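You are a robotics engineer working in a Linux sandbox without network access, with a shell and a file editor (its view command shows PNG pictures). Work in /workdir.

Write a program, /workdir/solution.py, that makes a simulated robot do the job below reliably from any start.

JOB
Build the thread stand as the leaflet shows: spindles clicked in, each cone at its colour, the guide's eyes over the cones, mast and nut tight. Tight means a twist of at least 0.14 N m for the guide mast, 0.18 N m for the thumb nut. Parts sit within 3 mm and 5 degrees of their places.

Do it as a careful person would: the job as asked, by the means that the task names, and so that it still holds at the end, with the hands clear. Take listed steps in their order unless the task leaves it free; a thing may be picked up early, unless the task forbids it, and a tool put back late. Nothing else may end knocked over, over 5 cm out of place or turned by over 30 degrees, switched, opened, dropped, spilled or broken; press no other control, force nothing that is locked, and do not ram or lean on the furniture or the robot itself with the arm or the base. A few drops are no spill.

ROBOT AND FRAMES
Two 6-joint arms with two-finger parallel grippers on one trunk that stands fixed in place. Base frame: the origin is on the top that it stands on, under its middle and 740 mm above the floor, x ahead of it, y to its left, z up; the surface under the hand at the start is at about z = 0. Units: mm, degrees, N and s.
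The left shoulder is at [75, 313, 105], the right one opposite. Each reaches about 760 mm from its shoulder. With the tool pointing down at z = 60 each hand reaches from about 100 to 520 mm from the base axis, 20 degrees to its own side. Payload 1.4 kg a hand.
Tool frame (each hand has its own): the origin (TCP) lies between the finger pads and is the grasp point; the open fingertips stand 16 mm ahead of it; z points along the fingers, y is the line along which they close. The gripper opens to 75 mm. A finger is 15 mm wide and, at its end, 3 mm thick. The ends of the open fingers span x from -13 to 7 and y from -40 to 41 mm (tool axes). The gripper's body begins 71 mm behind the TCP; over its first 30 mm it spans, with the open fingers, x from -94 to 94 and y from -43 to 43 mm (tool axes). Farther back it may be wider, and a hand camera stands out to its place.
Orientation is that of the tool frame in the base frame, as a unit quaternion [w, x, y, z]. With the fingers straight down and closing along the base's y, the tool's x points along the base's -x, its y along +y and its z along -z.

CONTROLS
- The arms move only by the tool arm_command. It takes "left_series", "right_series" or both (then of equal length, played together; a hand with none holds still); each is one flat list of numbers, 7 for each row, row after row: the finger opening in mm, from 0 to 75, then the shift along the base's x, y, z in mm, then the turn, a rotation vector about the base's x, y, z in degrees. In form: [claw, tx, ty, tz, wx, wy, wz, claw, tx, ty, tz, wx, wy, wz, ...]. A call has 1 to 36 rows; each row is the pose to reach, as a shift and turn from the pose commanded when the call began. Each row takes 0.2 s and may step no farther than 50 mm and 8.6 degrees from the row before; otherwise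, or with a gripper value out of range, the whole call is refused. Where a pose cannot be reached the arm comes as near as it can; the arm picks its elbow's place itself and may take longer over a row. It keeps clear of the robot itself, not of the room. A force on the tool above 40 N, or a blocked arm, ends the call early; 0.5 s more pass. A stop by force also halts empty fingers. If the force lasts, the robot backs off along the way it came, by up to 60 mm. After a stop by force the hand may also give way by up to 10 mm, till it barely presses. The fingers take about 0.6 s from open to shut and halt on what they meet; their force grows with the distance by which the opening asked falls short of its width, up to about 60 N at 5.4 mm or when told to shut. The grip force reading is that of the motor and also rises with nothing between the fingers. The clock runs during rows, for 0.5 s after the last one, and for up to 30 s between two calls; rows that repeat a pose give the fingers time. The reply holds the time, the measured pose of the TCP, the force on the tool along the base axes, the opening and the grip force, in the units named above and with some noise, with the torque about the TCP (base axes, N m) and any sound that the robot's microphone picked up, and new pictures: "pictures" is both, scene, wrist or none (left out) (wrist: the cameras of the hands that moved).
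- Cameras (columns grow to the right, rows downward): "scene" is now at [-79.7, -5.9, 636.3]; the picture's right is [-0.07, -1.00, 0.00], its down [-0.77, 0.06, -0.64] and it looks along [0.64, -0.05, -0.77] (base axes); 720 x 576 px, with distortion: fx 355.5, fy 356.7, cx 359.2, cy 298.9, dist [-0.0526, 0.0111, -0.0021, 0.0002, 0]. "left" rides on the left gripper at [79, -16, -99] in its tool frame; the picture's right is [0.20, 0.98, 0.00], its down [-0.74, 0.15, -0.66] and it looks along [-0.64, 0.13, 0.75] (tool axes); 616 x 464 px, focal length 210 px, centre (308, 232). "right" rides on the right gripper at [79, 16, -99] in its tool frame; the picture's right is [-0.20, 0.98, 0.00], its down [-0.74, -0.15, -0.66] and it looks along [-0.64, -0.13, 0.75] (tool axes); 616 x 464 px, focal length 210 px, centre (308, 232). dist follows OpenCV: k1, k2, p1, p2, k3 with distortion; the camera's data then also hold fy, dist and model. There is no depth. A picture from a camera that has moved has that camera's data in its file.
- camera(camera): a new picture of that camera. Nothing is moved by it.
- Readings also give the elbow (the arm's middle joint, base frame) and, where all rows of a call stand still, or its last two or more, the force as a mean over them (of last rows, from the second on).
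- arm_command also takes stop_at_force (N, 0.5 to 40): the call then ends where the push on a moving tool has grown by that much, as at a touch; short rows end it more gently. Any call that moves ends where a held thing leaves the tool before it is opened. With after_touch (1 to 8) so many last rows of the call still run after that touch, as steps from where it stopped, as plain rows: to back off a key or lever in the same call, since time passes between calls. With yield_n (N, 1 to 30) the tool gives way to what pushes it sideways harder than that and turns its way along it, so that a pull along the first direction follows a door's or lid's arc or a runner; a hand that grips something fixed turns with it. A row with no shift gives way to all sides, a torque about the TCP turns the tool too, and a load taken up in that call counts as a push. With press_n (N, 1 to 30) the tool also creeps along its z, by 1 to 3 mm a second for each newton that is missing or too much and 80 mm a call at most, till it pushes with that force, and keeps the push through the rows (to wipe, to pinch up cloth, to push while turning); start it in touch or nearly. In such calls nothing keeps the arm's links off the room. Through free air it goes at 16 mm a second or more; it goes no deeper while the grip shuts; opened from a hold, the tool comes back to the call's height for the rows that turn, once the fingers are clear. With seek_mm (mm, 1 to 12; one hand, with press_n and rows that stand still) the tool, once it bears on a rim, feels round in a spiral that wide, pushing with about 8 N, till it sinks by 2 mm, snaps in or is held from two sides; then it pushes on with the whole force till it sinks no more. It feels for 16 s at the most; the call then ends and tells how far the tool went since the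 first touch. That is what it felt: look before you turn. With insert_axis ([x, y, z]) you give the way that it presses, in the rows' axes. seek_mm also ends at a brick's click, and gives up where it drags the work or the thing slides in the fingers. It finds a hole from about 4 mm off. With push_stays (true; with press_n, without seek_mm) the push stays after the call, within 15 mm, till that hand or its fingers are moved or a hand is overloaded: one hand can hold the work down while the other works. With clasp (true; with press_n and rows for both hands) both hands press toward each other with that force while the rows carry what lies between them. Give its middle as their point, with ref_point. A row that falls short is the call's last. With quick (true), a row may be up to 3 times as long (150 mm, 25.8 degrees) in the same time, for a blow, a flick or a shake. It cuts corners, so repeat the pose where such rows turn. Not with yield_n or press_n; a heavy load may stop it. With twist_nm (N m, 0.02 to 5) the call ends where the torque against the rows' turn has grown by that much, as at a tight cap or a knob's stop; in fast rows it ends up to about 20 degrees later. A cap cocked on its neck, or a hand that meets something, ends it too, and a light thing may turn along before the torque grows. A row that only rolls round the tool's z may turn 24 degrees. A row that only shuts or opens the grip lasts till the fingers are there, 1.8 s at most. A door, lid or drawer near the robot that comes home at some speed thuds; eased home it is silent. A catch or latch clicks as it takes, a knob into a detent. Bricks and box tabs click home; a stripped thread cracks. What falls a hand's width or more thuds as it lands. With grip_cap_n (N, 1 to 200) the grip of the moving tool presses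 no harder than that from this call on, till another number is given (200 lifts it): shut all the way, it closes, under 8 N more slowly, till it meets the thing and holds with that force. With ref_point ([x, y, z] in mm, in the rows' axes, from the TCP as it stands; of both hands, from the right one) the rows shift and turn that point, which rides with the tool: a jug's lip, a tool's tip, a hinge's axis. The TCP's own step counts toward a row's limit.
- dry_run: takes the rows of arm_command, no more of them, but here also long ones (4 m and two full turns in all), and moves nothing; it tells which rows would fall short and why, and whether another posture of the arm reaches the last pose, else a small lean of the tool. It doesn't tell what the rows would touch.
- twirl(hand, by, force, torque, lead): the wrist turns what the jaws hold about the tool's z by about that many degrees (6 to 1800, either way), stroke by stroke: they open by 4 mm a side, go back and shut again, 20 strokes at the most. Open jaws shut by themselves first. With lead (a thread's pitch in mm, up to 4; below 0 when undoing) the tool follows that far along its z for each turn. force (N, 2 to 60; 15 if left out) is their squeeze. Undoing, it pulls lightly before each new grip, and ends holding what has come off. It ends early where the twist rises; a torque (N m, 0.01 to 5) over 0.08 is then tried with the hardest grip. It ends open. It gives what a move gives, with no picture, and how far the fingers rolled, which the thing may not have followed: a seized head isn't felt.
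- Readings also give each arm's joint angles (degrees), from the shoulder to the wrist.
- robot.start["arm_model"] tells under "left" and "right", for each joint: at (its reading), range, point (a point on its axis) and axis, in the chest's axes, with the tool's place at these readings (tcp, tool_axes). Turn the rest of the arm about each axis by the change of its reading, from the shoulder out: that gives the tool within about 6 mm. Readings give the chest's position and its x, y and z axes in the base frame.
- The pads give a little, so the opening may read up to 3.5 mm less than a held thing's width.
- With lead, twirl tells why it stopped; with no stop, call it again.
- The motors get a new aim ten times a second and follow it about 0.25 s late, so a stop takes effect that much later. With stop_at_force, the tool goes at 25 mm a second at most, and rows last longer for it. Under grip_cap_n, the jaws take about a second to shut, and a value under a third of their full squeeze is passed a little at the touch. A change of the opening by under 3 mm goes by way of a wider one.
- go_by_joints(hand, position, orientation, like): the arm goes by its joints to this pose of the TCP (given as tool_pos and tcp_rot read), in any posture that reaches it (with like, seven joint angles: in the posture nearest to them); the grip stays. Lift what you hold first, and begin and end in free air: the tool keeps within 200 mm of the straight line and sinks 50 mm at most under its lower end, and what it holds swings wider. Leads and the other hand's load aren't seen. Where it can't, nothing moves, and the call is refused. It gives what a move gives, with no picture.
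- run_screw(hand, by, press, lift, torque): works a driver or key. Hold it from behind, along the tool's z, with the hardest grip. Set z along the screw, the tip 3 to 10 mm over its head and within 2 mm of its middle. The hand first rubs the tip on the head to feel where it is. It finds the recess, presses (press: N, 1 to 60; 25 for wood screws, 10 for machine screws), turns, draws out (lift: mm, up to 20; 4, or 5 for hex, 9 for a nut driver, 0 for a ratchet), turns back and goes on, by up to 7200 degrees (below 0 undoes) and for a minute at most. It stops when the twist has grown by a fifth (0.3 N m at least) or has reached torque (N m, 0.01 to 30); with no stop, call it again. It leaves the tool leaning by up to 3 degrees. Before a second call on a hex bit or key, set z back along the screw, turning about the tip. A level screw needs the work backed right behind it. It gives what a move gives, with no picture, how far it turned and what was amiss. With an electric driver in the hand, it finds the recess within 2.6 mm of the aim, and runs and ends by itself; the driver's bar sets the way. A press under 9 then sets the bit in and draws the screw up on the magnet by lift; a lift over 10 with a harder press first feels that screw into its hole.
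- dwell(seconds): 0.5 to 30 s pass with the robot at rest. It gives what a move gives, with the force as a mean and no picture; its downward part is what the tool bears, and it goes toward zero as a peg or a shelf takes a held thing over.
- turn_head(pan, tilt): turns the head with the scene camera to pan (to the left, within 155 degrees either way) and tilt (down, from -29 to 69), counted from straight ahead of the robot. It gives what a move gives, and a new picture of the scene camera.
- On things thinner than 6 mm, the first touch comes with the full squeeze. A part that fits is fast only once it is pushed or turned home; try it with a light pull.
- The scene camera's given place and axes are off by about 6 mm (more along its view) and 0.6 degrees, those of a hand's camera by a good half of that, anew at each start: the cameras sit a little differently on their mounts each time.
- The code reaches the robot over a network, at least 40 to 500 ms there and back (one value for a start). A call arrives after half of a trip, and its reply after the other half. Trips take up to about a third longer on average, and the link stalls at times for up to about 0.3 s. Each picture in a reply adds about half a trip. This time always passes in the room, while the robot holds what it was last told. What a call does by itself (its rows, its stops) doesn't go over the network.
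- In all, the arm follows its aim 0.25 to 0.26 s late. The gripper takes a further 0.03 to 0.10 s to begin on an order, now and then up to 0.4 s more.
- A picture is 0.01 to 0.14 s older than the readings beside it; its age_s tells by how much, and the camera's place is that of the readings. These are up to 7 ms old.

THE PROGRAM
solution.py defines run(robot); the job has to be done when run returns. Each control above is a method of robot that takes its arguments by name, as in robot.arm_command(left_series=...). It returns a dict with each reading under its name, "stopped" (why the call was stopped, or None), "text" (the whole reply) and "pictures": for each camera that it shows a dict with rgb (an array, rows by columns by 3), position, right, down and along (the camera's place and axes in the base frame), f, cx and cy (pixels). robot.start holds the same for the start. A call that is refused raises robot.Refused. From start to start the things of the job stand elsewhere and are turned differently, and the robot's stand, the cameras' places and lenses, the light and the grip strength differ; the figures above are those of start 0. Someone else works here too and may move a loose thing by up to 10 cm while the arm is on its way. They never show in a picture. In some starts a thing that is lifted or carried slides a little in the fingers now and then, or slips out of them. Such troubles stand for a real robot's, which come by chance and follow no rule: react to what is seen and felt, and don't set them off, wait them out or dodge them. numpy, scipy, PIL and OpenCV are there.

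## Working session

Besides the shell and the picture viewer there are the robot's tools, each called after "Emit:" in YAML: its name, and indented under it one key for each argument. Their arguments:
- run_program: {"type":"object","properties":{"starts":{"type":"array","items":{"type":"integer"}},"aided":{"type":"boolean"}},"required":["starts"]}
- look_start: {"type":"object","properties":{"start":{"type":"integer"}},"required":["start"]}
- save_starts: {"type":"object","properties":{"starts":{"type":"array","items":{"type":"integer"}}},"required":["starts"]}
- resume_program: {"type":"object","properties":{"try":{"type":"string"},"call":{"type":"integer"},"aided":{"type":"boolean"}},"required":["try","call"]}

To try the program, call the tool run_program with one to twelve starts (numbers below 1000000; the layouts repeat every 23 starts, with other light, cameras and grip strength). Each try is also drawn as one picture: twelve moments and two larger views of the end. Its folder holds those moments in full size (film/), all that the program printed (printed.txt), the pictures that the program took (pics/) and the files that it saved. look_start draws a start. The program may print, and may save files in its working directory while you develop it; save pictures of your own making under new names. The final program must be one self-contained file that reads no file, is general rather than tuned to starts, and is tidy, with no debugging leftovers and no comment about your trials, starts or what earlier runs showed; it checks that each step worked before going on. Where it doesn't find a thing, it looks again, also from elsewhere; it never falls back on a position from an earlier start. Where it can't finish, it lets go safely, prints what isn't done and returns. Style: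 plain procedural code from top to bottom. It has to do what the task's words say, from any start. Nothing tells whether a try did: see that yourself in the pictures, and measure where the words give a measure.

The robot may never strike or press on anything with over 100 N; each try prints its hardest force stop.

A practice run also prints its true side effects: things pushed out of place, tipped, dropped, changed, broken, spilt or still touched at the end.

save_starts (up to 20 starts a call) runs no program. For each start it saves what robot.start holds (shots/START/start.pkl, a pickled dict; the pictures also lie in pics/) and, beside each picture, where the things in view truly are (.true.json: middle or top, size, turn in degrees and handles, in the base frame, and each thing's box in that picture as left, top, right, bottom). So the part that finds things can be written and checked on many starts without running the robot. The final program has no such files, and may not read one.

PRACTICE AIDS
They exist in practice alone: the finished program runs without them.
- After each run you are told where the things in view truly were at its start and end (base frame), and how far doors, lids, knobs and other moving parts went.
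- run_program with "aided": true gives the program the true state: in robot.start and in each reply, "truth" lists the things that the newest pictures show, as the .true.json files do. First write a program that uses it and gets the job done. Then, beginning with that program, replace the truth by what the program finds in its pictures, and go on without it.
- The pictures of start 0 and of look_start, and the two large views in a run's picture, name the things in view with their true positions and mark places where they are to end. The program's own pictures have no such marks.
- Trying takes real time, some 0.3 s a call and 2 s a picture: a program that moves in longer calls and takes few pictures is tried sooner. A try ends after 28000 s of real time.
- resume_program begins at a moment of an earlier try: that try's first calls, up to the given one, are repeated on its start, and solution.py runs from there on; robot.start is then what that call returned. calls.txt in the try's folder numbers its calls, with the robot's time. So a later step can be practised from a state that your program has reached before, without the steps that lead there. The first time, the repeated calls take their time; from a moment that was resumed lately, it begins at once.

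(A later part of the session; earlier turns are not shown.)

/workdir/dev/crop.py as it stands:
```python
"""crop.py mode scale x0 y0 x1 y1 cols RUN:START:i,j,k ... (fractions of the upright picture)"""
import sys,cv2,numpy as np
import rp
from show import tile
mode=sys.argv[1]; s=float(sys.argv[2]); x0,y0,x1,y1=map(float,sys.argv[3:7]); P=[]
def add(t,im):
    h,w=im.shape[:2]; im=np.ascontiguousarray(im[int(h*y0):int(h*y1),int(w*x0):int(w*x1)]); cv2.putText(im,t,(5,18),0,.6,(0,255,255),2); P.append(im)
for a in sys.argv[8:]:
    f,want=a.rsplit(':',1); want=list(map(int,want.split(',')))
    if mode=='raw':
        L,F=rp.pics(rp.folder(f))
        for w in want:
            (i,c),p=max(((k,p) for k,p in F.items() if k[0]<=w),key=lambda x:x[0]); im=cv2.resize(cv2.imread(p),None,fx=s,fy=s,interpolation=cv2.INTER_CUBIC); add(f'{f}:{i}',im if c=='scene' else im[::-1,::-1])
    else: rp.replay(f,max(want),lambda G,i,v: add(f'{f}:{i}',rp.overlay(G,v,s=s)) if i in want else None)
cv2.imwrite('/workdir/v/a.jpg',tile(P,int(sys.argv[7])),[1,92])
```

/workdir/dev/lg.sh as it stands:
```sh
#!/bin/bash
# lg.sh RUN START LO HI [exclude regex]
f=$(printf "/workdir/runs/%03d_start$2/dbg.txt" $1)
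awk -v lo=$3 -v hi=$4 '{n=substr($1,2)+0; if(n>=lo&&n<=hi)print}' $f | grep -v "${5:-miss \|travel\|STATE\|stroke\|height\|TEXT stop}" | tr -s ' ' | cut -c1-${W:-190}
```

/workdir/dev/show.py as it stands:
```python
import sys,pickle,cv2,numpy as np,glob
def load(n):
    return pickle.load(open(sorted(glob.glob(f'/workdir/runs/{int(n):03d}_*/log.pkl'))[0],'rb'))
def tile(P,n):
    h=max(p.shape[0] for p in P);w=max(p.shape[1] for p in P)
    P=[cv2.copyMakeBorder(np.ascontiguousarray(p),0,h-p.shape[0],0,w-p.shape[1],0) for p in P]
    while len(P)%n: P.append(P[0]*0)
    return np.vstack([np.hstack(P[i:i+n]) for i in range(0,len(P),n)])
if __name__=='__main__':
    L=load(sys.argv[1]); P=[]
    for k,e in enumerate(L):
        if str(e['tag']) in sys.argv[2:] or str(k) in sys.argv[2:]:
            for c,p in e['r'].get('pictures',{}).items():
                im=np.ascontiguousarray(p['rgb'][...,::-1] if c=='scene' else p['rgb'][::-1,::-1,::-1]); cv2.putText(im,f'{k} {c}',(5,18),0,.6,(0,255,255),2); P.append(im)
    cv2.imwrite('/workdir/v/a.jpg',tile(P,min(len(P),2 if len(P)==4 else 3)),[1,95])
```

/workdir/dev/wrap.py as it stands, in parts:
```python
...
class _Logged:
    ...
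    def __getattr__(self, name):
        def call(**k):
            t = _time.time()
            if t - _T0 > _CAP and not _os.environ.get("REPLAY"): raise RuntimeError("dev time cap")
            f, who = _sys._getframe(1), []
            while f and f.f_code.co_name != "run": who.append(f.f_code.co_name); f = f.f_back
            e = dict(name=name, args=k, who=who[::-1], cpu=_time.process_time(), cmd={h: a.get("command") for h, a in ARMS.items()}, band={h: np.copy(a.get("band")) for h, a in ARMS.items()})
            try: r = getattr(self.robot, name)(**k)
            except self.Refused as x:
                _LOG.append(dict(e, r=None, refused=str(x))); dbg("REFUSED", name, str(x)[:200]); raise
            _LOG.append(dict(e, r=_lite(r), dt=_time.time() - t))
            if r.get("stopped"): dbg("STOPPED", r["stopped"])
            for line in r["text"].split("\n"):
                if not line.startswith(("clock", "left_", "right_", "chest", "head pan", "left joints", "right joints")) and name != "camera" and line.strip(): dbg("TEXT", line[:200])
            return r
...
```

```bash
cd /workdir; W=150 dev/lg.sh 18 85 667 686 "STATE"; W=130 dev/lg.sh 18 85 1029 1075 "STATE\|miss\|look\|held"; W=130 dev/lg.sh 18 85 1137 1162 "STATE"
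```

```text
[667] glance []
[667] PLAN pad 2 right 3.46 40.00 [157.48 148.92 0.01] [ 56. -56. 0.]
[667] travel left 160 3.23
[669] travel right 240 24.09
[673] look right pad 2:Y(0.99/0.84/1.0/0.5) pad 0:Y adapter 1:Y
[675] look right pad 2:Y(0.99/0.79/1.0/0.7)
[675] miss [ 0.71 4.87 -0.14] [ 1.26 -0.56 0.57]
[676] miss [-1.1 -4.6 0.28] [-0.69 0.19 -0.71]
[677] miss [-0.03 -0.02 -7.02] [-0.29 0.25 -1. ]
[678] STOPPED stopped in row 3 (right hand): the force on the tool passed its limit at 40 N (the readings are from after the stop); the commanded pose
[678] TEXT stops so far: 1, the hardest at 40 N
[678] TEXT stopped in row 3 (right hand): the force on the tool passed its limit at 40 N (the readings are from after the stop); the commanded pose is
[679] TEXT stops so far: 1, the hardest at 40 N
[679] TROUBLE the right arm was stopped: stopped in row 3 (right hand): the force on the tool passed its limit at 40 N (the readings are from after th
[680] TEXT stops so far: 1, the hardest at 40 N
[681] TEXT stops so far: 1, the hardest at 40 N
[682] glance []
[682] travel right 240 22.97
[683] TEXT stops so far: 1, the hardest at 40 N
[684] TEXT stops so far: 1, the hardest at 40 N
[685] TEXT stops so far: 1, the hardest at 40 N
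[686] look scene plate:Y pad 2:Y pad 0:Y adapter 1:Y nut:Y guide:Y adapter 2:Y adapter 3:Y adapter 0:Y blue:Y pad 1:Y green:Y pad 3:Y red:Y yellow:Y s
[1029] find guide right True (1.0, 0.65, 363, -220, 1, -172) (0.99, 0.65, 363, -223, 1, -168) (0.99, 0.65, 363, -223, 1, -168) (0.
[1029] PLAN guide right 1.28 40.00 [ 362.95 -219.91 0. ] [ 0. 0. 165.]
[1029] travel right 80 2.98
[1030] TEXT stops so far: 1, the hardest at 40 N
[1031] TEXT stops so far: 1, the hardest at 40 N
[1033] TEXT stops so far: 1, the hardest at 40 N
[1035] TEXT stops so far: 1, the hardest at 40 N
[1036] TEXT stops so far: 1, the hardest at 40 N
[1037] TEXT stops so far: 1, the hardest at 40 N
[1037] gap 29.40 [-0.29 -0.01 -0.53]
[1038] TEXT stops so far: 1, the hardest at 40 N
[1039] travel right 280 8.00
[1040] TEXT stops so far: 1, the hardest at 40 N
[1041] TEXT stops so far: 1, the hardest at 40 N
[1043] TEXT stops so far: 1, the hardest at 40 N
[1044] aim [0. 0.] [-0.21 -0.35]
[1045] TEXT stops so far: 1, the hardest at 40 N
[1046] TEXT stops so far: 1, the hardest at 40 N
[1047] TEXT stops so far: 1, the hardest at 40 N
[1047] lowered [ 0.31 0.52 -0.18] [ 0.3 -0.4 3. ]
[1048] TEXT stops so far: 1, the hardest at 40 N
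[1049] aim [-0.65 -0.43] [-0.21 -0.35]
[1050] TEXT stops so far: 1, the hardest at 40 N
[1051] TEXT stops so far: 1, the hardest at 40 N
[1052] TEXT stops so far: 1, the hardest at 40 N
[1052] lowered [ 0.69 1.58 -0.35] [-0.9 -1.6 0.1]
[1053] TEXT stops so far: 1, the hardest at 40 N
[1054] aim [-0.5 -0.58] [-0.21 -0.36]
[1055] TEXT stops so far: 1, the hardest at 40 N
[1056] TEXT stops so far: 1, the hardest at 40 N
[1057] TEXT stops so far: 1, the hardest at 40 N
[1058] TEXT stops so far: 1, the hardest at 40 N
[1059] TEXT stops so far: 1, the hardest at 40 N
[1059] lowered [-0.07 1.36 -0.2 ] [-2.3 -1.9 -0.1]
[1060] TEXT stops so far: 1, the hardest at 40 N
[1061] aim [-0.21 -0.88] [-0.22 -0.36]
[1062] TEXT stops so far: 1, the hardest at 40 N
[1063] TEXT stops so far: 1, the hardest at 40 N
[1063] lowered [-0.12 0.99 -0.15] [-1.5 -0.6 2.2]
[1064] TEXT stops so far: 1, the hardest at 40 N
[1065] aim [ 1.06 -0.74] [-0.21 -0.37]
[1066] TEXT stops so far: 1, the hardest at 40 N
[1067] TEXT stops so far: 1, the hardest at 40 N
[1068] TEXT stops so far: 1, the hardest at 40 N
[1069] TEXT stops so far: 1, the hardest at 40 N
[1069] lowered [-0.66 1.13 -0.25] [-0.6 0.2 2.8]
[1070] TEXT stops so far: 1, the hardest at 40 N
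[1071] aim [ 0.91 -0.95] [-0.21 -0.37]
[1072] TEXT stops so far: 1, the hardest at 40 N
[1073] TEXT stops so far: 1, the hardest at 40 N
[1074] TEXT stops so far: 1, the hardest at 40 N
[1075] TEXT stops so far: 1, the hardest at 40 N
[1137] glance []
[1137] PLAN guide right 1.13 40.00 [ 432.39 -321.1 0.01] [ 0. 0. 165.]
[1137] travel right 80 29.13
[1138] TEXT stops so far: 1, the hardest at 40 N
[1139] TEXT stops so far: 1, the hardest at 40 N
[1140] look right guide:Y(0.66/0.54/0.9/0.3) blue:Y pad 0:Y
[1141] TEXT stops so far: 1, the hardest at 40 N
[1142] look right guide:Y(0.70/0.48/0.9/0.3)
[1142] miss [-0.42 0.98 -2.31] [ 0.23 -0.06 0.02]
[1143] TEXT stops so far: 1, the hardest at 40 N
[1143] miss [ 0.29 -0.85 -0.18] [-0.08 -0.42 -0.69]
[1144] TEXT stops so far: 1, the hardest at 40 N
[1144] gap 29.80 [ 0.28 -0.75 -0.18]
[1145] TEXT stops so far: 1, the hardest at 40 N
[1146] look right guide:Y(0.66/0.55/0.7/0.7)
[1146] held 29.80 0 [ 0.3 -0.05 -0.73 -0.49 0.55 -0.47]
[1146] travel right 280 20.22
[1147] TEXT stops so far: 1, the hardest at 40 N
[1148] TEXT stops so far: 1, the hardest at 40 N
[1149] look right guide:Y(0.68/0.47/0.7/0.2) plate:?() mast:Y(0.79/0.61/0.7/1.0)
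[1149] held 29.40 0 [ 0.04 0.03 0.14 -0.19 0.01 0.02]
[1150] TEXT stops so far: 1, the hardest at 40 N
[1151] look right guide:Y(0.70/0.48/0.7/0.2) plate:?() mast:Y(0.82/0.63/0.7/0.8)
[1151] held 29.40 0 [ 0.06 -0.01 -0.04 -0.07 0.11 -0.08]
[1151] aim [0. 0.] [-0.21 -0.38]
[1151] miss [0.27 2.22 1.55] [ 0.64 -0.19 -0.16]
[1152] TEXT stops so far: 1, the hardest at 40 N
[1152] miss [0.97 0.57 0.82] [ 0.3 -0.6 -0.14]
[1153] TEXT stops so far: 1, the hardest at 40 N
[1153] miss [1.2 0.26 0.73] [ 0.24 -0.65 -0.19]
[1154] TEXT stops so far: 1, the hardest at 40 N
[1154] miss [-0.28 -0.23 -2.17] [ 0.01 0.11 -0.43]
[1155] TEXT stops so far: 1, the hardest at 40 N
[1155] lowered [ 1.11 0.72 -5.61] [ 0.3 0.2 -0.5]
[1156] look right guide:Y(0.67/0.47/0.7/0.5) plate:?() mast:Y(0.82/0.62/0.6/0.9)
[1156] held 29.40 0 [ 0.05 0.01 -0.04 0.01 -0.01 -0.01]
[1156] seen at [ 0.75 0.13 -5.82] 0.44
[1157] TEXT stops so far: 1, the hardest at 40 N
[1158] look right guide:Y(0.65/0.45/0.6/0.2) plate:?()
[1158] held 29.40 0 [ 0.02 -0.01 -0.01 0.06 0.07 -0.09]
[1158] miss [-0.09 -0.27 -1.26] [-0.08 0.22 -0.28]
[1158] down [0.09 0.27 3.26] [-0.2 0.4 -0.5]
[1159] TEXT stops so far: 1, the hardest at 40 N
[1160] TEXT stops so far: 1, the hardest at 40 N
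[1161] look right plate:?() guide:Y(0.72/0.55/0.8/1.4)
[1161] PLACED guide True [-0.01 0.1 -0.34] 1.31 0.58
[1162] glance []
[1162] PLAN nut left 0.48 40.00 [ 249.08 -262.99 -0.18] [ 0. 0. 181.]
[1162] travel right 280 34.72
```

```bash
cd /workdir; sed -i 's/"left joints", "right joints"))/"left joints", "right joints", "stop"))/' dev/wrap.py; W=130 dev/lg.sh 18 48 52 140 "STATE\|miss\|look\|TEXT\|STOPPED" | head -60; W=150 dev/lg.sh 18 74 660 730 "STATE\|travel\|stroke\|miss" | head -50
```

```text
[57] gap 26.90 [-0.06 -0.64 0.5 ]
[59] held 26.90 0 [-0.79 0.69 2.47 -1.61 -0.77 -0.01]
[59] travel left 240 14.35
[62] held 26.90 0 [ 0.37 -0.05 -1.68 1.11 0.66 0.18]
[64] held 26.90 0 [-0.05 -0. -0.42 -0.04 0.19 -0.01]
[64] aim [0. 0.] [0. 0.]
[68] lowered [ 4.3 -2.71 -0.72] [ 0.2 0. -0.2]
[70] held 26.90 0 [ 0.08 -0.07 -1.04 0.23 0.41 0.01]
[70] aim [0. 0.] [0. 0.]
[76] lowered [ 3.55 0.03 -3.94] [-0.7 -0.7 -0.6]
[77] lowered [ 3.47 -0.44 -6.63] [ 0.6 0.1 -0.2]
[78] held 26.90 0 [ 0.14 -0.09 -0.93 0.13 0.34 -0.01]
[78] seen at [ 1.38 0.25 -6.41] 0.48
[79] screw 6.39 21.86 -100.14
[82] stroke 0 [ 0. -0.22 -0.03] [1.46 1.16 4.47] 26.90
[84] twist 0.35 [0.01 0.09 0.02] [-1.9 -1.6 -1.1] -0.12
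[85] twist 0.50 [-0.06 0.07 0. ] [-0.9 0.6 -2.1] -0.23
[86] twist 0.65 [ 0.01 -0.13 -0.06] [-1.7 2.3 -1.7] -0.31
[89] height 4.90
[93] stroke 1 [-0.05 -0.25 0.01] [ 0.31 -1.02 6.99] 27.20
[95] twist 0.35 [-0.06 -0.1 0.01] [-2.8 0.9 -2. ] 0.15
[96] twist 0.50 [0.04 0.1 0.03] [-2.4 -0.4 -1.7] -0.12
[97] twist 0.65 [-0.01 0.11 0.01] [-1.7 -0.2 -2.4] -0.12
[100] height 4.45
[104] stroke 2 [ 0.1 -0.14 0.06] [ 0.01 -0.22 5.87] 27.20
[106] twist 0.35 [ 0. -0.08 0.05] [-1.3 1.2 -1. ] -0.38
[107] twist 0.50 [-0.11 0.02 0.08] [-0.4 1.2 -2.1] -0.61
[108] twist 0.65 [ 0.04 -0.01 0.04] [ 0. 1. -1.5] -0.71
[111] height 4.62
[115] stroke 3 [ 0.01 -0.17 0.05] [-0.22 -1.17 3.75] 26.60
[117] twist 0.35 [0.01 0.01 0.13] [-0.9 -0.2 -0.4] -0.32
[118] twist 0.50 [0.06 0.04 0.08] [ 0.1 0.4 -1.5] -0.44
[119] twist 0.65 [ 0.18 -0.06 -0.01] [ 0.2 2.7 -3. ] -0.51
[122] height 4.00
[126] stroke 4 [-0.09 0.05 0.05] [0.22 0.33 3.33] 27.20
[128] twist 0.35 [-0.05 0.02 0.04] [ 0.4 -0.8 -3.1] -0.14
[129] twist 0.50 [0.02 0.09 0.05] [-0.4 -0.3 -0.6] -0.01
[130] twist 0.65 [0.07 0.05 0.05] [ 0.1 -0.7 -1.4] -0.19
[133] height 3.43
[133] TROUBLE the mast jams before it is down
[136] glance []
[136] travel left 240 3.16
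[139] PLACED mast True [-0. -0.01 1.84] 0.14 0.00
[139] travel left 280 25.71
[661] look left guide:Y(0.65/0.45/0.8/0.2) plate:?() mast:Y(0.81/0.55/0.7/0.4)
[661] held 29.60 0 [-0.01 -0.01 -0.02 -0.04 -0.01 -0.04]
[661] aim [-1.26 -0.13] [-0.15 -0.12]
[665] lowered [ 0.3 -0.24 0.01] [-0.2 0.1 1.7]
[667] look left guide:Y(0.64/0.45/0.8/0.1) plate:?() mast:Y(0.82/0.58/0.7/0.9)
[667] held 29.60 0 [-0.02 -0. 0.01 0.03 -0.03 -0.01]
[667] aim [-1.53 0.46] [-0.14 -0.1 ]
[673] lowered [ 2.25 -0.41 -5.46] [ 0.7 -1.1 0.7]
[674] look left guide:Y(0.61/0.44/0.8/0.2) plate:?() mast:Y(0.82/0.59/0.7/0.6)
[674] held 29.60 0 [ 0.01 0. -0. 0. -0.11 -0.07]
[674] seen at [ 1.28 -0.1 -5.3 ] 0.95
[676] look left guide:Y(0.58/0.43/0.8/0.9 SLID) plate:?()
[676] held 29.60 0 [-0.1 -0.43 0.59 2.6 -0.49 -0.18]
[681] down [ 0.93 -0.74 0.89] [ 1.7 0.2 -1.3]
[684] look left plate:?() guide:Y(0.66/0.54/0.9/1.4)
[684] PLACED guide True [-0.09 -0.28 -0.33] 0.92 1.80
[687] look left plate:?() guide:Y(0.65/0.47/0.6/1.2) blue:Y pad 0:Y red:Y pad 1:Y mast:Y
[687] PLACED guide True [-0.21 -0.06 -0.12] 0.97 2.17
[690] look left plate:?() guide:Y(0.68/0.50/0.5/2.1) blue:Y green:Y pad 0:Y
[690] PLACED guide True [ 0.05 0.24 -0.18] 0.98 2.25
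[690] REGRASP guide left 0.91
[693] look left plate:?() guide:Y(0.66/0.56/0.9/0.9) yellow:Y
[695] look left guide:Y(0.68/0.50/0.8/1.1)
[701] gap 29.60 [-0.76 -1.01 1.36]
[703] look left guide:Y(0.60/0.43/0.8/1.0) plate:?()
[703] held 29.60 0 [-0.83 0.37 -0.6 -2.63 0.45 -1.64]
[705] down [-0.17 0.05 2.04] [ 0.2 -0.9 -0.3]
[708] look left plate:?() guide:Y(0.63/0.55/0.9/1.4)
[708] PLACED guide True [ 0.04 -0.04 -0.26] 1.30 -2.43
[711] look left plate:?() guide:Y(0.64/0.45/0.6/1.0) blue:Y pad 0:Y red:Y pad 1:Y mast:Y
[711] PLACED guide True [-0.26 -0.49 -0.06] 1.30 -2.55
[714] look left plate:?() guide:Y(0.71/0.51/0.6/1.2)
[714] PLACED guide True [-0.3 -0.52 0.04] 1.29 -2.38
[714] REGRASP guide left 0.88
[717] look left plate:?() guide:Y(0.67/0.54/0.9/0.6) green:Y
[719] look left guide:Y(0.66/0.52/0.8/0.7)
[721] gap 29.60 [-0.27 -0.12 0.27]
[723] look left guide:Y(0.57/0.42/0.8/1.4) plate:?()
[723] held 29.60 0 [-1.3 -0.1 0.6 1.89 -1.3 0.28]
[726] down [ 1.04 -0.22 2.22] [ 1.1 -1. -1.3]
[729] look left plate:?() guide:Y(0.72/0.57/0.9/1.5)
[729] PLACED guide True [-0.14 -0.16 -0.1 ] 1.23 1.28
[730] glance []
[730] PLAN nut left 0.72 40.00 [ 261.3 -277.98 -0.1 ] [ 0. 0. 181.]
```

```bash
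cd /workdir; grep -h -A2 "twist" runs/018_*/dbg.txt | grep "twist\|height" | tr -s ' ' | awk '/twist/{gsub(/[\[\]]/,""); printf "%s:%s ", $3,$6} /height/{print " h",$3}' | tr '\n' ';'; echo; grep -h "PLACED guide" runs/018_*/dbg.txt | awk '{print $NF}' | tr '\n' ' '; cd dev;  export OMP_NUM_THREADS=1 OPENBLAS_NUM_THREADS=1; grep "look" ../runs/018_start74/dbg.txt | tail -22 | cut -c1-150; python3 crop.py fit 1.5 .15 .3 .85 1 3 18:74:719,723,729,744,871,876 >/dev/null
```

```text
0.35:0.21 0.50:0.36 0.65:0.49  h 0.13;0.35:0.25 0.50:0.23 0.65:0.3  h -1.09;0.35:0.25 0.50:0.27 0.65:0.24  h -1.06;0.35:0.27 0.50:0.31 0.65:0.27  h -1.27;0.35:0.02 0.50:0. 0.65:-0.06  h 4.90;0.35:0.01 0.50:0.03 0.65:0.01  h 4.45;0.35:0.05 0.50:0.08 0.65:0.04  h 4.62;0.35:0.13 0.50:0.08 0.65:-0.01  h 4.00;0.35:0.04 0.50:0.05 0.65:0.05  h 3.43;0.35:0.07 0.50:0.07 0.65:0.09  h 3.29;0.35:0.24 0.50:0.26 0.65:0.25  h 0.08;0.35:0.75  h 0.17;0.35:0.26 0.50:0.28 0.65:0.25  h -1.84;0.35:0.22 0.50:0.31 0.65:0.19  h -0.83;0.35:0.24 0.50:0.2 0.65:0.19  h -1.07;0.35:0.35 0.50:0.54  h -1.10;0.35:0.26 0.50:0.27 0.65:0.26  h 2.14;0.35:0.19 0.50:0.21 0.65:0.24  h -0.71;0.35:0.19 0.50:0.24 0.65:0.25  h -0.77;0.35:0.06 0.50:0.05 0.65:0.05  h 4.82;0.35:0.05 0.50:0.06 0.65:0.1  h 2.52;0.35:0.28 0.50:0.3 0.65:0.32  h 0.16;0.35:0.67  h 0.05;0.35:0.15 0.50:0.26 0.65:0.22  h -0.48;0.35:0.27 0.50:0.2 0.65:0.27  h -0.27;0.35:0.25 0.50:0.18 0.65:0.22  h -0.61;0.35:0.67  h -0.03;0.35:0.33 0.50:0.36 0.65:0.63  h 0.05;0.35:0.08 0.50:0.09 0.65:0.07  h 3.51;0.35:0.26 0.50:0.31 0.65:0.27  h 0.14;0.35:0.25 0.50:0.24 0.65:0.2  h 0.03;0.35:0.43  h 0.02;0.35:0.28 0.50:0.18 0.65:0.27  h -0.71;0.35:0.24 0.50:0.21 0.65:0.25  h -0.89;0.35:0.28 0.50:0.31 0.65:0.34  h -1.25;0.35:0.45  h -0.32;0.35:0.23 0.50:0.24 0.65:0.19  h -0.94;0.35:0.17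 0.50:0.19 0.65:0.16  h -1.09;0.35:0.25 0.50:0.2 0.65:0.26  h -1.06;0.35:0.24 0.50:0.25 0.65:0.33  h -0.20;0.35:0.55  h -0.35;0.35:0.22 0.50:0.28 0.65:0.18  h -0.78;0.35:0.2 0.50:0.22 0.65:0.11  h -0.78;0.35:0.25 0.50:0.24 0.65:0.24  h -0.64;0.35:0.06 0.50:0.08 0.65:0.11  h 3.66;0.35:0.08 0.50:0.09 0.65:0.06  h 1.03;0.35:0.38 0.50:0.5  h -0.83;0.35:0.19 0.50:0.22 0.65:0.17  h -0.93;0.35:0.21 0.50:0.24 0.65:0.26  h -0.84;0.35:0.17 0.50:0.25 0.65:0.29  h -0.99;0.35:0.06 0.50:0.1 0.65:0.05  h 5.02;0.35:0.23 0.50:0.23 0.65:0.27  h 0.12;0.35:0.34 0.50:0.65  h 0.29;0.35:0.27 0.50:0.29 0.65:0.26  h 0.00;0.35:0.6  h -0.07;0.35:0.22 0.50:0.24 0.65:0.19 0.35:0.22 0.50:0.22 0.65:0.23 0.35:0.21 0.50:0.24 0.65:0.23 
-4.38 -4.40 -4.19 -0.68 -0.15 1.06 -1.18 0.38 1.80 2.17 2.25 -2.43 -2.55 -2.38 1.28 -0.98 0.68 0.24 0.58 [729]   look left plate:?() guide:Y(0.72/0.57/0.9/1.5)
[733]   look left nut:Y(0.89/0.73/1.0/1.2)
[735]   look left nut:Y(0.87/0.58/1.0/0.5)
[741]   look left nut:Y(0.95/0.65/0.6/0.9)
[744]   look left nut:Y(0.93/0.40/0.6/0.8) plate:?() guide:Y(0.67/0.59/0.9/0.6) mast:Y(0.80/0.67/0.5/0.4)
[746]   look left nut:Y(0.87/0.40/0.6/0.5) plate:?() guide:Y(0.70/0.57/0.9/1.1) mast:Y(0.89/0.68/0.5/0.3)
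[752]   look left nut:Y(0.88/0.44/0.6/0.8) plate:?() guide:Y(0.66/0.54/0.9/0.8) mast:Y(0.91/0.70/0.5/0.5)
[757]   look left mast:Y(0.89/0.70/0.5/0.9) guide:Y(0.62/0.42/0.9/0.8) nut:Y(0.80/0.45/1.0/0.4) plate:?()
[766]   look left mast:Y(0.91/0.71/0.5/0.5) guide:Y(0.59/0.42/0.9/0.4) nut:Y(0.84/0.42/1.0/0.7) plate:?()
[775]   look left mast:Y(0.89/0.69/0.5/0.7) guide:Y(0.59/0.41/0.9/0.6) nut:Y(0.79/0.46/1.0/0.6) plate:?()
[784]   look left mast:Y(0.88/0.68/0.5/0.7) guide:Y(0.57/0.41/0.9/0.4) nut:Y(0.83/0.43/1.0/0.8) plate:?()
[793]   look left mast:Y(0.89/0.70/0.5/0.4) guide:Y(0.57/0.39/0.9/0.6) nut:Y(0.79/0.48/1.0/0.6) plate:?()
[802]   look left mast:Y(0.90/0.70/0.5/1.0) guide:Y(0.57/0.41/0.9/0.4) nut:Y(0.83/0.46/1.0/0.7) plate:?()
[811]   look left mast:Y(0.88/0.68/0.5/0.4) guide:Y(0.61/0.38/0.9/0.6) nut:Y(0.81/0.48/1.0/0.8) plate:?()
[820]   look left mast:Y(0.89/0.70/0.5/0.8) guide:Y(0.59/0.40/0.9/0.3) nut:Y(0.83/0.46/1.0/0.6) plate:?()
[829]   look left mast:Y(0.89/0.69/0.5/0.5) guide:Y(0.58/0.40/0.9/0.6) nut:Y(0.88/0.37/1.0/1.0) plate:?()
[838]   look left mast:Y(0.88/0.68/0.5/0.2) guide:Y(0.55/0.39/0.9/0.6) nut:Y(0.83/0.38/0.9/0.8) plate:?()
[849]   look left mast:Y(0.88/0.66/0.4/0.6) guide:Y(0.64/0.48/0.7/1.7) nut:Y(0.89/0.56/0.8/0.8) plate:?()
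[860]   look left mast:Y(0.81/0.59/0.5/0.7) guide:Y(0.58/0.49/0.9/1.9) nut:Y(0.87/0.29/0.8/0.3) plate:?()
[871]   look left mast:Y(0.83/0.59/0.5/0.3) guide:Y(0.62/0.50/0.9/1.7 SLID) nut:Y(0.86/0.30/0.8/0.7) plate:?()
[873]   look left plate:?() nut:Y(0.83/0.49/0.9/0.7) guide:Y
[876]   look scene plate:Y nut:Y guide:Y green:Y yellow:Y pad 3:Y pad 2:Y blue:Y red:Y mast:Y rack:YTraceback (most recent call last):
  File "/workdir/dev/crop.py", line 15, in <module>
    cv2.imwrite('/workdir/v/a.jpg',tile(P,int(sys.argv[7])),[1,92])
                                   ~~~~^^^^^^^^^^^^^^^^^^^^
  File "/workdir/dev/show.py", line 5, in tile
    h=max(p.shape[0] for p in P);w=max(p.shape[1] for p in P)
ValueError: max() iterable argument is empty
```

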